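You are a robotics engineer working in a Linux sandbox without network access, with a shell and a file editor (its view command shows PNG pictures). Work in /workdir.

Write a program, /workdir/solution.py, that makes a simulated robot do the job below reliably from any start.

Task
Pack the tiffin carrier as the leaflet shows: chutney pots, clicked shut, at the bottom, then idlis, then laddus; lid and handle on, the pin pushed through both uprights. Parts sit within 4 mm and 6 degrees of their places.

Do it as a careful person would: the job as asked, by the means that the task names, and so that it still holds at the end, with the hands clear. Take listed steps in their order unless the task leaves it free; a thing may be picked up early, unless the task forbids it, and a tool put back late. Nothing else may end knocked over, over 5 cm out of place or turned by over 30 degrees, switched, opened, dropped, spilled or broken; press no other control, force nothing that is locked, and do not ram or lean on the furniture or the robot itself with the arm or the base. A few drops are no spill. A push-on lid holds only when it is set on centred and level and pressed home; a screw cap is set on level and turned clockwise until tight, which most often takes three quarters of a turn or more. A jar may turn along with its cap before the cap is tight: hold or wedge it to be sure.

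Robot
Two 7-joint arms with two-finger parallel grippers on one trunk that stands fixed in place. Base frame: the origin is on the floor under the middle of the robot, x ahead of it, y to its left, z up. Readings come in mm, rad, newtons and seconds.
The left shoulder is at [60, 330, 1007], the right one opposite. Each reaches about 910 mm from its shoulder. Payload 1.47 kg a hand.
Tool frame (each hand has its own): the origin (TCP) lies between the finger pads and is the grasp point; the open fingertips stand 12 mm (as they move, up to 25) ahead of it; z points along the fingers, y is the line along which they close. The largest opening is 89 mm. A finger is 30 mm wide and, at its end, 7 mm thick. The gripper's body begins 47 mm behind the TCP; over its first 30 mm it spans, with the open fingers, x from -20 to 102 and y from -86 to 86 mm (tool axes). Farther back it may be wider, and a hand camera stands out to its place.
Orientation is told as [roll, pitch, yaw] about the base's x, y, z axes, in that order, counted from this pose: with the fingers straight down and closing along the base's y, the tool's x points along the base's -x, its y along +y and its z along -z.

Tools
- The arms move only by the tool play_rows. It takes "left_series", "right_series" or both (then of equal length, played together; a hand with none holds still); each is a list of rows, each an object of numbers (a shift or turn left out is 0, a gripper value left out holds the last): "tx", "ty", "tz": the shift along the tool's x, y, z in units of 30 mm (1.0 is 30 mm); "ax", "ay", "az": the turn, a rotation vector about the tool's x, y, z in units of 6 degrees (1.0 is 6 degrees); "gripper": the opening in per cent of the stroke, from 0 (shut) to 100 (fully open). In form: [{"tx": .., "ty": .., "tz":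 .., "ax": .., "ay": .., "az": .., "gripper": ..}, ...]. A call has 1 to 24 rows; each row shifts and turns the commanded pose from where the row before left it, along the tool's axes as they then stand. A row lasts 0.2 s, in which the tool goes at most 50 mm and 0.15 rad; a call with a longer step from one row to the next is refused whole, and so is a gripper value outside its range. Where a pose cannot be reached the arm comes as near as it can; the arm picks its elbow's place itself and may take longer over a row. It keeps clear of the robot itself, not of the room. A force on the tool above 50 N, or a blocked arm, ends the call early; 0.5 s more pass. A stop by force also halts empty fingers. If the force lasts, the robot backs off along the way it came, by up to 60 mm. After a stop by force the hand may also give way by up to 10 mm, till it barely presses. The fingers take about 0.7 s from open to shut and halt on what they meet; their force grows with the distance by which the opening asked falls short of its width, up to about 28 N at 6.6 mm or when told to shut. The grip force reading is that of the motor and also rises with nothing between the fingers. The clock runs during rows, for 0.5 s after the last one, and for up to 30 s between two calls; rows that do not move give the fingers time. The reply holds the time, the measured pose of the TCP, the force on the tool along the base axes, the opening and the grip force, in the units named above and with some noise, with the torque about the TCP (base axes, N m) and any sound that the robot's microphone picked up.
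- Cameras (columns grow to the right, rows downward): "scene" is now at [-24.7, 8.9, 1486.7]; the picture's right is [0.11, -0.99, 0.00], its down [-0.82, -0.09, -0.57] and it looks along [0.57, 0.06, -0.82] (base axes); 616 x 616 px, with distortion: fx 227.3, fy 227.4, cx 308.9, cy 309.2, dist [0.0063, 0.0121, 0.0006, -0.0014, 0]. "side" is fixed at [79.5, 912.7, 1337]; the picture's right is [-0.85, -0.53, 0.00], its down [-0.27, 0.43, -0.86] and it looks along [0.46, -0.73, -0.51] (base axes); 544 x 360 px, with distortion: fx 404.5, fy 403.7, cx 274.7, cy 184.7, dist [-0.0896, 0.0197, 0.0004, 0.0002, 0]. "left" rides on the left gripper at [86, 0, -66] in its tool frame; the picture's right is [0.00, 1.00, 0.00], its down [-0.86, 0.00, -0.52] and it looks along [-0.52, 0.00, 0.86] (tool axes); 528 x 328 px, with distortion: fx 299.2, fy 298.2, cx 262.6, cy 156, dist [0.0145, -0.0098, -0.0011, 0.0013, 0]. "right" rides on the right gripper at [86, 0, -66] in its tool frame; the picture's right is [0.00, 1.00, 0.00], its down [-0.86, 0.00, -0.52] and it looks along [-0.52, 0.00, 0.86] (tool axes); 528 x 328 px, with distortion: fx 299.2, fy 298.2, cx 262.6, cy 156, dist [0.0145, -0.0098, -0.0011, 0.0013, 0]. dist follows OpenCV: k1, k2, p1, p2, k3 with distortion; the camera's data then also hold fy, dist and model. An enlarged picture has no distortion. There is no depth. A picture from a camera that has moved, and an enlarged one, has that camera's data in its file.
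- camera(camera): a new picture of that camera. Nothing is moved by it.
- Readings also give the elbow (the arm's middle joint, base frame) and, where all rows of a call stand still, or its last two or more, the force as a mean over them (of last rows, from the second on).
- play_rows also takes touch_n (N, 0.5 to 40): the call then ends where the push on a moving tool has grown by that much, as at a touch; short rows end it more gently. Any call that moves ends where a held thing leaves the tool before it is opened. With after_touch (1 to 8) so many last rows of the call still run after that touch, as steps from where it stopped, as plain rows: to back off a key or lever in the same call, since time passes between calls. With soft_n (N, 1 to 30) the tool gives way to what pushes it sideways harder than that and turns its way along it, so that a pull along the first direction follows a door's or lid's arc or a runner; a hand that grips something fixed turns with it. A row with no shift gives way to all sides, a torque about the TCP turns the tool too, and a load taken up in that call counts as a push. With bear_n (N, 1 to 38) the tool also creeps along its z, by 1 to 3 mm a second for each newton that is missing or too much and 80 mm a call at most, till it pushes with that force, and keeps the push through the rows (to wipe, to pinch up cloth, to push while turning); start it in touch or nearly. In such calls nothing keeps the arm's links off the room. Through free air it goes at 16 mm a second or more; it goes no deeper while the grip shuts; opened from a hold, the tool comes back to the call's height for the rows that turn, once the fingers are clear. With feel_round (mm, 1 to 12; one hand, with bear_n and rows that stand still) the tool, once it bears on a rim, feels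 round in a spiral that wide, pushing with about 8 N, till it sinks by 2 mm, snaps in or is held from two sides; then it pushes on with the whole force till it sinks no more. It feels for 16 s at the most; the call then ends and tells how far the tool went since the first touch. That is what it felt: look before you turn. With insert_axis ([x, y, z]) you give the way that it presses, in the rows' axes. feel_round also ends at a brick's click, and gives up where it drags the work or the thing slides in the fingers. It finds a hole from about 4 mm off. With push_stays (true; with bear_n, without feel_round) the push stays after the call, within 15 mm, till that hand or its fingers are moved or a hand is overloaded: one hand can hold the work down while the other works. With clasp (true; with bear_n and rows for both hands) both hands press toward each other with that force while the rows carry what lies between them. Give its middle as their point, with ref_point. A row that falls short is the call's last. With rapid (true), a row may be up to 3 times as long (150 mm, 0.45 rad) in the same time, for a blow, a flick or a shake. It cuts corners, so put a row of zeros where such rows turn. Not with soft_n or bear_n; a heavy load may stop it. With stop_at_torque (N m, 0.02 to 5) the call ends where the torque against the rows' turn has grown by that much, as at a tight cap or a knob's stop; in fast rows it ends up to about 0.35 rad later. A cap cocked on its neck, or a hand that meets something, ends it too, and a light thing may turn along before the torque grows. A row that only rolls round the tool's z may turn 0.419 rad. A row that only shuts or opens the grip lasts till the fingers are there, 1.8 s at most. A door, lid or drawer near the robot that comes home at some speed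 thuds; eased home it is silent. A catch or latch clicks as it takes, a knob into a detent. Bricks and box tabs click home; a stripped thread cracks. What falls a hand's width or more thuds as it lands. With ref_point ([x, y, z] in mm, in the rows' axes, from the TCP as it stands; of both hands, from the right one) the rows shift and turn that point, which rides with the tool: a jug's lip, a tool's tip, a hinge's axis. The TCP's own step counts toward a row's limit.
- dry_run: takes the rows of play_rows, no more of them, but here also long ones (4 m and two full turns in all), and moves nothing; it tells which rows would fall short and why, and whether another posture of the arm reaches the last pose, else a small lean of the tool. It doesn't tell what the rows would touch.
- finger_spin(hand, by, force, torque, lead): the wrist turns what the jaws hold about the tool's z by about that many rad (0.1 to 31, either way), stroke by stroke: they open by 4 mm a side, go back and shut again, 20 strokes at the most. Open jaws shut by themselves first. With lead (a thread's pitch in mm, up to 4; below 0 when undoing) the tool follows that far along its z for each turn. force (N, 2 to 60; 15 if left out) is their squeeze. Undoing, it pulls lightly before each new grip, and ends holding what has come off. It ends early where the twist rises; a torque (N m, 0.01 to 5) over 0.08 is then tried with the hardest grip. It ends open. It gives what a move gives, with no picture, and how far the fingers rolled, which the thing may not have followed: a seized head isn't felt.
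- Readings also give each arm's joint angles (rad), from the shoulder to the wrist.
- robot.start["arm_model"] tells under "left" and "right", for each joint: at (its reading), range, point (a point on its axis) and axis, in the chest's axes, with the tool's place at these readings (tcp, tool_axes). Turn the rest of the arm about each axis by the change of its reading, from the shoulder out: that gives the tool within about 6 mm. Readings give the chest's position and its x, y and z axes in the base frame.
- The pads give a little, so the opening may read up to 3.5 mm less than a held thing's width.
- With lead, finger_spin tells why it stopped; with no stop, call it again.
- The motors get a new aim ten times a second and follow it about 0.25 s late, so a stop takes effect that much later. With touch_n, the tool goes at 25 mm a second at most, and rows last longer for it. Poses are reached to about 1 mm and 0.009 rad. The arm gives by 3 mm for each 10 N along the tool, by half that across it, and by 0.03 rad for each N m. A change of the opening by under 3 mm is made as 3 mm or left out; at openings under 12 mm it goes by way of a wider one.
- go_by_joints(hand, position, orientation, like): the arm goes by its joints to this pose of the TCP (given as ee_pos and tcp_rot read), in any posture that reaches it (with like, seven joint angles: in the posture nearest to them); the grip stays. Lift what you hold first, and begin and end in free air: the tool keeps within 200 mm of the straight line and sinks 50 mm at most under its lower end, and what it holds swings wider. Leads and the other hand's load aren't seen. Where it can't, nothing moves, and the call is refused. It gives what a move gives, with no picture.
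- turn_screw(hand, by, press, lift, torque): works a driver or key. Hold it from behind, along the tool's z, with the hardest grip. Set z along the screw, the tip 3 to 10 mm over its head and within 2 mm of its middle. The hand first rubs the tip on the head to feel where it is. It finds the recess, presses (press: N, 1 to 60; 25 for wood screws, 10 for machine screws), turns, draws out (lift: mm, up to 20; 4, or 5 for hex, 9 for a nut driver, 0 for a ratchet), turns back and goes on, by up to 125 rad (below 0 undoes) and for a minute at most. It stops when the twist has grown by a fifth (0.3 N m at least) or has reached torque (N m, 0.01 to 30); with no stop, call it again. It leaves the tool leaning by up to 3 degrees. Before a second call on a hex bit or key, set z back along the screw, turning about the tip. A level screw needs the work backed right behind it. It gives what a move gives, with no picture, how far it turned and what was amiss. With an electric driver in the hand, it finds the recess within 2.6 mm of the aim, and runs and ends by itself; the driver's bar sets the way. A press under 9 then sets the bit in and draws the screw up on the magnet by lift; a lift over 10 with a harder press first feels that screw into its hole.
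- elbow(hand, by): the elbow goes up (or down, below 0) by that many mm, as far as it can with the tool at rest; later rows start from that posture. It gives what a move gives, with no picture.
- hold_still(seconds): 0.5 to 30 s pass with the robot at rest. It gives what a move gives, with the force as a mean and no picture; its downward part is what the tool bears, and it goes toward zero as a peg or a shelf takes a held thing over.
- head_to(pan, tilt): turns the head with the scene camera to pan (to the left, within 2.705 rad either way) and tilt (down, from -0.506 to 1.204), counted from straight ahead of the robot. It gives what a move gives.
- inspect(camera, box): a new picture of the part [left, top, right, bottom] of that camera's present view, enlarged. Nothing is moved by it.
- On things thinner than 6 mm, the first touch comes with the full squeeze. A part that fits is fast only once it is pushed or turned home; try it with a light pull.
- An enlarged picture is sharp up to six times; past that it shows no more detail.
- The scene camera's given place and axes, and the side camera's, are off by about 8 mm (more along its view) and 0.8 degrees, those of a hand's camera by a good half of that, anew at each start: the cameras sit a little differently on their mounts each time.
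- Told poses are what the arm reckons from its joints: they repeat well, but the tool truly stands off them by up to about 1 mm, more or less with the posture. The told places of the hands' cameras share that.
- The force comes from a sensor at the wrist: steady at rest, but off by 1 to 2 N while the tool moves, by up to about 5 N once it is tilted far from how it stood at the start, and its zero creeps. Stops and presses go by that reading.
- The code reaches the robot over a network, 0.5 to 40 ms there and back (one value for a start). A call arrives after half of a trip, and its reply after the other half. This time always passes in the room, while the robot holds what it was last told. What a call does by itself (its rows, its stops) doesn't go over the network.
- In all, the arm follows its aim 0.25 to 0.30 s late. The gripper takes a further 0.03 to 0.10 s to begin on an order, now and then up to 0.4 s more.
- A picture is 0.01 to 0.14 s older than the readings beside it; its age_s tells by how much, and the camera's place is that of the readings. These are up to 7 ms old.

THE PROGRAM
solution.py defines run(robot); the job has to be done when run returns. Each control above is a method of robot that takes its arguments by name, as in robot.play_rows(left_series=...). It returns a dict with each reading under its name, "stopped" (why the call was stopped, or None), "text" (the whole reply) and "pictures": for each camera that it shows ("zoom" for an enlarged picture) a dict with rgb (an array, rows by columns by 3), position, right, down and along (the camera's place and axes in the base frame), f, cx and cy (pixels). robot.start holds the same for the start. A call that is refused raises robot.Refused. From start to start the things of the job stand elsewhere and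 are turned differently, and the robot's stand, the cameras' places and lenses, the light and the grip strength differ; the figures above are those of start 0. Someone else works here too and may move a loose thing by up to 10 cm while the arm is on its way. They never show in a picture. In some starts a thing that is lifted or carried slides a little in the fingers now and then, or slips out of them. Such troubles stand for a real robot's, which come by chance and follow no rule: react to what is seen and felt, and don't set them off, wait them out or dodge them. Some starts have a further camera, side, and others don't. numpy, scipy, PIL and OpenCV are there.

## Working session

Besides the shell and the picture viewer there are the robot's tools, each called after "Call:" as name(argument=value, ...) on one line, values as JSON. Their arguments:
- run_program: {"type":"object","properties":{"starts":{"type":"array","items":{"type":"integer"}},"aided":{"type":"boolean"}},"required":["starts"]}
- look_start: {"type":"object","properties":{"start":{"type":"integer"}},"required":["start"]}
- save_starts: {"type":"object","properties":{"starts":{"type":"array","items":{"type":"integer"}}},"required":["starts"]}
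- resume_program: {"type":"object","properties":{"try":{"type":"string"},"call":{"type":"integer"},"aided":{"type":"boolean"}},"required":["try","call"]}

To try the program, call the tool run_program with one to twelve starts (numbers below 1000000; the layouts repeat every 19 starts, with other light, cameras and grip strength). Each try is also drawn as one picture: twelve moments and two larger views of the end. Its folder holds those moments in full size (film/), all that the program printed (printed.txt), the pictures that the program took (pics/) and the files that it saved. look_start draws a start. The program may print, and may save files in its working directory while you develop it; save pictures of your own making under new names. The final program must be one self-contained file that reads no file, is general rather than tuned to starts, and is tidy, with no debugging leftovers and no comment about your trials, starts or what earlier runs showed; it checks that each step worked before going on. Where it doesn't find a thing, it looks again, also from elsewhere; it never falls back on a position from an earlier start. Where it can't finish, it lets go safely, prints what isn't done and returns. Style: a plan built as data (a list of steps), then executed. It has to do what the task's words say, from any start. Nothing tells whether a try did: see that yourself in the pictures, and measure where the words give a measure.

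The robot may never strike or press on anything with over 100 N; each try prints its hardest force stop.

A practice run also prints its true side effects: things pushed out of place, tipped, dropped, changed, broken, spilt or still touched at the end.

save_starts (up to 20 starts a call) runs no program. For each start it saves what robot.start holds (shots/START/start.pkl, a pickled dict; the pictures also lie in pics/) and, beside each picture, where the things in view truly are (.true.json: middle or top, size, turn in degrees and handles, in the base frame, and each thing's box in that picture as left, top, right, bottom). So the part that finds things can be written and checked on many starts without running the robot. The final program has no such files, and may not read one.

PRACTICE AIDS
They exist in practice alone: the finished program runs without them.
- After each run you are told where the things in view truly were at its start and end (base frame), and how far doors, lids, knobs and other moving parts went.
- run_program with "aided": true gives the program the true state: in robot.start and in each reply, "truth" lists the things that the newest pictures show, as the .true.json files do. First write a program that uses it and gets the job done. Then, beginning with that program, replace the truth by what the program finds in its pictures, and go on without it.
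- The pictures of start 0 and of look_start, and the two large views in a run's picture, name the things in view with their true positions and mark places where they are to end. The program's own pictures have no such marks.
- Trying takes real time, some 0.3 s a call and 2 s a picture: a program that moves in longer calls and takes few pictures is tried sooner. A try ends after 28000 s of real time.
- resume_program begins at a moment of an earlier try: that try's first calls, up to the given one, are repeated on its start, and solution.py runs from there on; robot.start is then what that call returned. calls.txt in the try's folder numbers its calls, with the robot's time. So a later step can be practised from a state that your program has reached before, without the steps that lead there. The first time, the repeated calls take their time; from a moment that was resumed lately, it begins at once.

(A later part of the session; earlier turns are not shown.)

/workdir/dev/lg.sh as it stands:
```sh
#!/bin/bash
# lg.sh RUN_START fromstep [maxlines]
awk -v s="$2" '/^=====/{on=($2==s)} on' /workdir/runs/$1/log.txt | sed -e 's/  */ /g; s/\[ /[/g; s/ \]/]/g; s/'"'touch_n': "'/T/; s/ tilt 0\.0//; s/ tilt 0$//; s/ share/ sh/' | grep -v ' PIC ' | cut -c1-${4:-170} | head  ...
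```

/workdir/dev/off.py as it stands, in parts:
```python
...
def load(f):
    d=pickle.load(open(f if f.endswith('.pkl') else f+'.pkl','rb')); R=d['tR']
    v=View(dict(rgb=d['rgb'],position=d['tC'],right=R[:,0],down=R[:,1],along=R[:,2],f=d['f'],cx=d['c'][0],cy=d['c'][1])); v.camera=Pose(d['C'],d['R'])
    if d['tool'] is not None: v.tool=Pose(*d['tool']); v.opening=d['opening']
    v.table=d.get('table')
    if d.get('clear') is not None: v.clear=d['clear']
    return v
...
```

```bash
cd /workdir; python3 - <<'E'
import json,glob
T=json.load(open(glob.glob('shots/38/pics/*scene*.true.json')[0])); T=T['things'] if isinstance(T,dict) else T
for t in T: print({k:v for k,v in t.items() if k in('name','centre','size','foot_top_z','yaw','tilt')})
E
dev/lg.sh 035_start38 20 60 200; grep -n "PIC" runs/035_start38/log.txt | tail -12; cat dev/vw.py
```

```text
{'name': 'tiffin carrier frame', 'centre': [632.0, 66.0, 830.0], 'size': [127.0, 120.0, 180.0], 'yaw': -94.0, 'tilt': 0, 'foot_top_z': [740.0, 920.0]}
{'name': 'tiffin tin', 'centre': [727.0, 236.0, 764.0], 'size': [134.0, 118.0, 48.0], 'yaw': -114.0, 'tilt': 0, 'foot_top_z': [740.0, 788.0]}
{'name': 'tiffin tin', 'centre': [700.0, 453.0, 764.0], 'size': [134.0, 118.0, 48.0], 'yaw': -94.0, 'tilt': 0, 'foot_top_z': [740.0, 788.0]}
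{'name': 'tiffin tin', 'centre': [532.0, 516.0, 764.0], 'size': [134.0, 118.0, 48.0], 'yaw': 103.0, 'tilt': 0, 'foot_top_z': [740.0, 788.0]}
{'name': 'green chutney pot', 'centre': [510.0, 304.0, 755.0], 'size': [44.0, 44.0, 30.0], 'yaw': 73.0, 'tilt': 0, 'foot_top_z': [740.0, 770.0]}
{'name': 'small idli', 'centre': [739.0, -88.0, 755.0], 'size': [48.0, 46.0, 22.0], 'yaw': -74.0, 'tilt': 0, 'foot_top_z': [744.0, 766.0]}
{'name': 'boondi laddu', 'centre': [670.0, -113.0, 761.0], 'size': [38.0, 36.0, 34.0], 'yaw': -74.0, 'tilt': 0, 'foot_top_z': [744.0, 778.0]}
{'name': 'green chutney pot', 'centre': [536.0, 184.0, 755.0], 'size': [44.0, 44.0, 30.0], 'yaw': 71.0, 'tilt': 0, 'foot_top_z': [740.0, 770.0]}
{'name': 'small idli', 'centre': [760.0, -162.0, 755.0], 'size': [48.0, 46.0, 22.0], 'yaw': -74.0, 'tilt': 0, 'foot_top_z': [744.0, 766.0]}
{'name': 'boondi laddu', 'centre': [690.0, -182.0, 761.0], 'size': [38.0, 36.0, 34.0], 'yaw': -74.0, 'tilt': 0, 'foot_top_z': [744.0, 778.0]}
{'name': 'green chutney pot', 'centre': [498.0, 88.0, 755.0], 'size': [44.0, 44.0, 30.0], 'yaw': -150.0, 'tilt': 0, 'foot_top_z': [740.0, 770.0]}
{'name': 'small idli', 'centre': [782.0, -236.0, 755.0], 'size': [48.0, 46.0, 22.0], 'yaw': -74.0, 'tilt': 0, 'foot_top_z': [744.0, 766.0]}
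{'name': 'boondi laddu', 'centre': [710.0, -251.0, 761.0], 'size': [38.0, 36.0, 34.0], 'yaw': -74.0, 'tilt': 0, 'foot_top_z': [744.0, 778.0]}
{'name': 'tiffin lid', 'centre': [482.0, -44.0, 749.0], 'size': [117.0, 117.0, 19.0], 'yaw': 0.0, 'tilt': 0, 'foot_top_z': [740.0, 759.0]}
{'name': 'tiffin handle', 'centre': [455.0, -383.0, 769.0], 'size': [138.0, 30.0, 59.0], 'yaw': -8.0, 'tilt': 0, 'foot_top_z': [740.0, 799.0]}
{'name': 'tiffin locking pin', 'centre': [496.0, -232.0, 756.0], 'size': [16.0, 16.0, 174.0], 'yaw': -169.0, 'tilt': 90, 'foot_top_z': [748.0, 764.0]}
===== 20 push the pin through call 570 t 928.1 cpu 100
 plan pin [513.5 -304.7 755.8] ('right', array([-76.9, 0. , 0.]), array([-91.6, 0. , 0.]), np.float64(2.5)) 0.0 s
571 play r 5 t 929.9 [525.2 14.7 1016.7] [-91.8 -0.2 -0.3] F [0.6 0.3 -0.3] w 59.7 0.0 
 fit lid [527.3 101.1 874.8] yaw 178.6 d [0.1 0.2 0.] sup 0.43 sh 0.41 ERR lid [-0.7 -0.9 -0.2] -0
 fit upright [527.6 101.8 739.8] yaw -91.7 d [0. 0.3 0.] sup 0.75 sh 0.50 ERR frame [-0.4 -0.2 -0.2] 0
573 play r 18 t 934.3 [515.4 -310.6 827.6] [-76.7 -0.4 -0.1] F [0.5 -0.1 -0.1] w 33.5 0.1 
 fit pin [513.3 -305.4 755.8] yaw 103.4 d [-0.2 0.8 0.] sup 0.77 sh 0.63 ERR pin [0.1 -0.9 7.8] -88 tilt 90
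575 play r 10 {T4.0} t 937.7 [514.7 -310.1 771.2] [-76.6 0. 0.] F [0.6 0.4 0.] w 33.5 0.0 
 short 0.4
576 play r 2 t 938.9 [514.7 -310.1 771.2] [-76.6 0. 0.] F [0.6 0.3 0.1] w 16.0 28.4 
577 play r 5 t 940.5 [514.7 -309.9 825.8] [-76.6 0. 0.] F [0.6 -0.2 -0.6] w 16.0 28.0 
578 play r 18 t 944.7 [520.3 -139.3 918.4] [-91.8 0.1 0.1] F [0.8 -0.2 -0.5] w 16.0 28.0 
579 play l 16 t 948.7 [604.2 137.1 1078.3] [-140. -10.1 -0.2] F [0.5 0. -0.3] w 88.9 0.0 
581 play l 15 t 952.3 [391.8 -41.7 1004.1] [-139.3 80.1 0.5] F [0.5 0.4 0.4] w 88.9 0.1 
 fit upright [527.4 101.7 739.9] yaw -91.9 d [-0.3 -0.1 0.] sup 0.64 sh 1.00 ERR frame [-0.6 -0.3 -0.1] 0
 fit shaft [520.2 -133.7 904.9] yaw 87.9 tilt 0.1 d [-0.3 0.7 0.5] sup 0.68 sh 0.77 ERR pin [-0.1 -0.2 9.9] 83 tilt 90
583 play r 1 t 953.3 [519.7 -140.4 915.9] [-91.8 0.1 0.2] F [0.5 -0.1 -0.2] w 15.6 27.9 
584 hold [0.4, 0.7, 0.4] 0.1 [0.5, 0.1, -0.4] 28.0 
585 play r 7 {T4.0} t 956.3 [520. -119.6 916.2] [-91.8 0.1 0.2] F [0.7 -0.1 -0.8] w 15.6 28.4 
 short -0.3
586 hold [0.4, 0.5, 0.4] 0.1 [0.5, -0.1, -0.7] 28.0 
587 play r 14 {T4.0} t 962.5 [523.9 -16.1 916.4] [-91.4 0.1 0.1] F [0.4 0.2 -0.3] w 15.6 27.9 
 short 0.2
588 hold [0.4, 0.5, 0.4] 0.0 [0.2, 0.2, -0.3] 27.9 
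589 play r 7 {T4.0} t 965.6 [524.7 6.1 915.8] [-91.6 0.1 0.1] F [1.3 -0.2 -0.5] w 15.6 27.7 
 short -0.0
590 hold [0.2, 0.4, 0.2] 0.1 [1.2, 0.2, -0.5] 28.1 
591 play r 4 {T4.0} t 968.0 [525. 14.3 916.6] [-91.6 0. -0.4] F [0.7 0. 0.] w 15.6 27.8 
 short -0.4
592 hold [0.3, 0.5, 0.1] 0.2 [0.8, 0.2, 0.0] 28.1 
593 play r 2 t 970.2 [524.9 14.1 916.6] [-91.6 0. -0.4] F [0.4 0. 0.3] w 27.3 0.1 
594 play r 5 t 971.8 [525.3 13.6 971.7] [-91.6 0.1 -0.3] F [0.5 -0.4 0.3] w 27.3 0.0 
 fit pin [524.8 21. 902.3] yaw 87.0 d [-0.1 2. 0.] sup 0.55 sh 0.63 ERR pin [1.8 1.4 9.3] 89 tilt 90
 CHECK push the pin through seen [1.4 0.4 0.] TRUE [74.2 0.7 -9.5] yaw -90.0 tilt 90
1080:570 PIC right
1081:570 PIC aim [-0.3 -0.  -0.3]
1087:572 PIC right
1088:572 PIC aim [-0. -0.  0.]
1092:574 PIC right
1093:574 PIC aim [-0.  -0.   0.1]
1101:580 PIC left
1102:580 PIC aim [ 0.1  0.1 -0.2]
1104:582 PIC left
1105:582 PIC aim [ 0.  -0.1  0.5]
1124:595 PIC right
1125:595 PIC aim [ 0.2 -0.4  0.7]
exec(open('/workdir/dev/off.py').read())
# vw.py cols scale run:n run:n ...   (n with trailing r = raw)
ims=[]; run=None
for a in sys.argv[3:]:
    if ':' in a: run,a=a.split(':')
    raw=a.endswith('r'); f=f'/workdir/runs/{run}/v/{int(a.rstrip("r")):03d}.pkl'; v=load(f); d=pickle.load(open(f,'rb'))
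    g=min(2.5,200/np.percentile(v.rgb,97)); k=float(sys.argv[2])
    im=draw(v,[] if raw else [P[::2] for P in d['fits'].values()],k,g)
    if not raw:
        m=cv2.resize(v.clear,im.shape[1::-1],interpolation=0); im[cv2.morphologyEx(m,cv2.MORPH_GRADIENT,np.ones((2,2)))>0]=(255,0,255)
    ims.append(label(im,run[-2:]+':'+a))
sheet(ims,int(sys.argv[1])); print(ims[0].shape)
```

```bash
cd /workdir; python3 dev/vw.py 2 0.8 035_start38:574 580 595
```

```text
(262, 422, 3)
```

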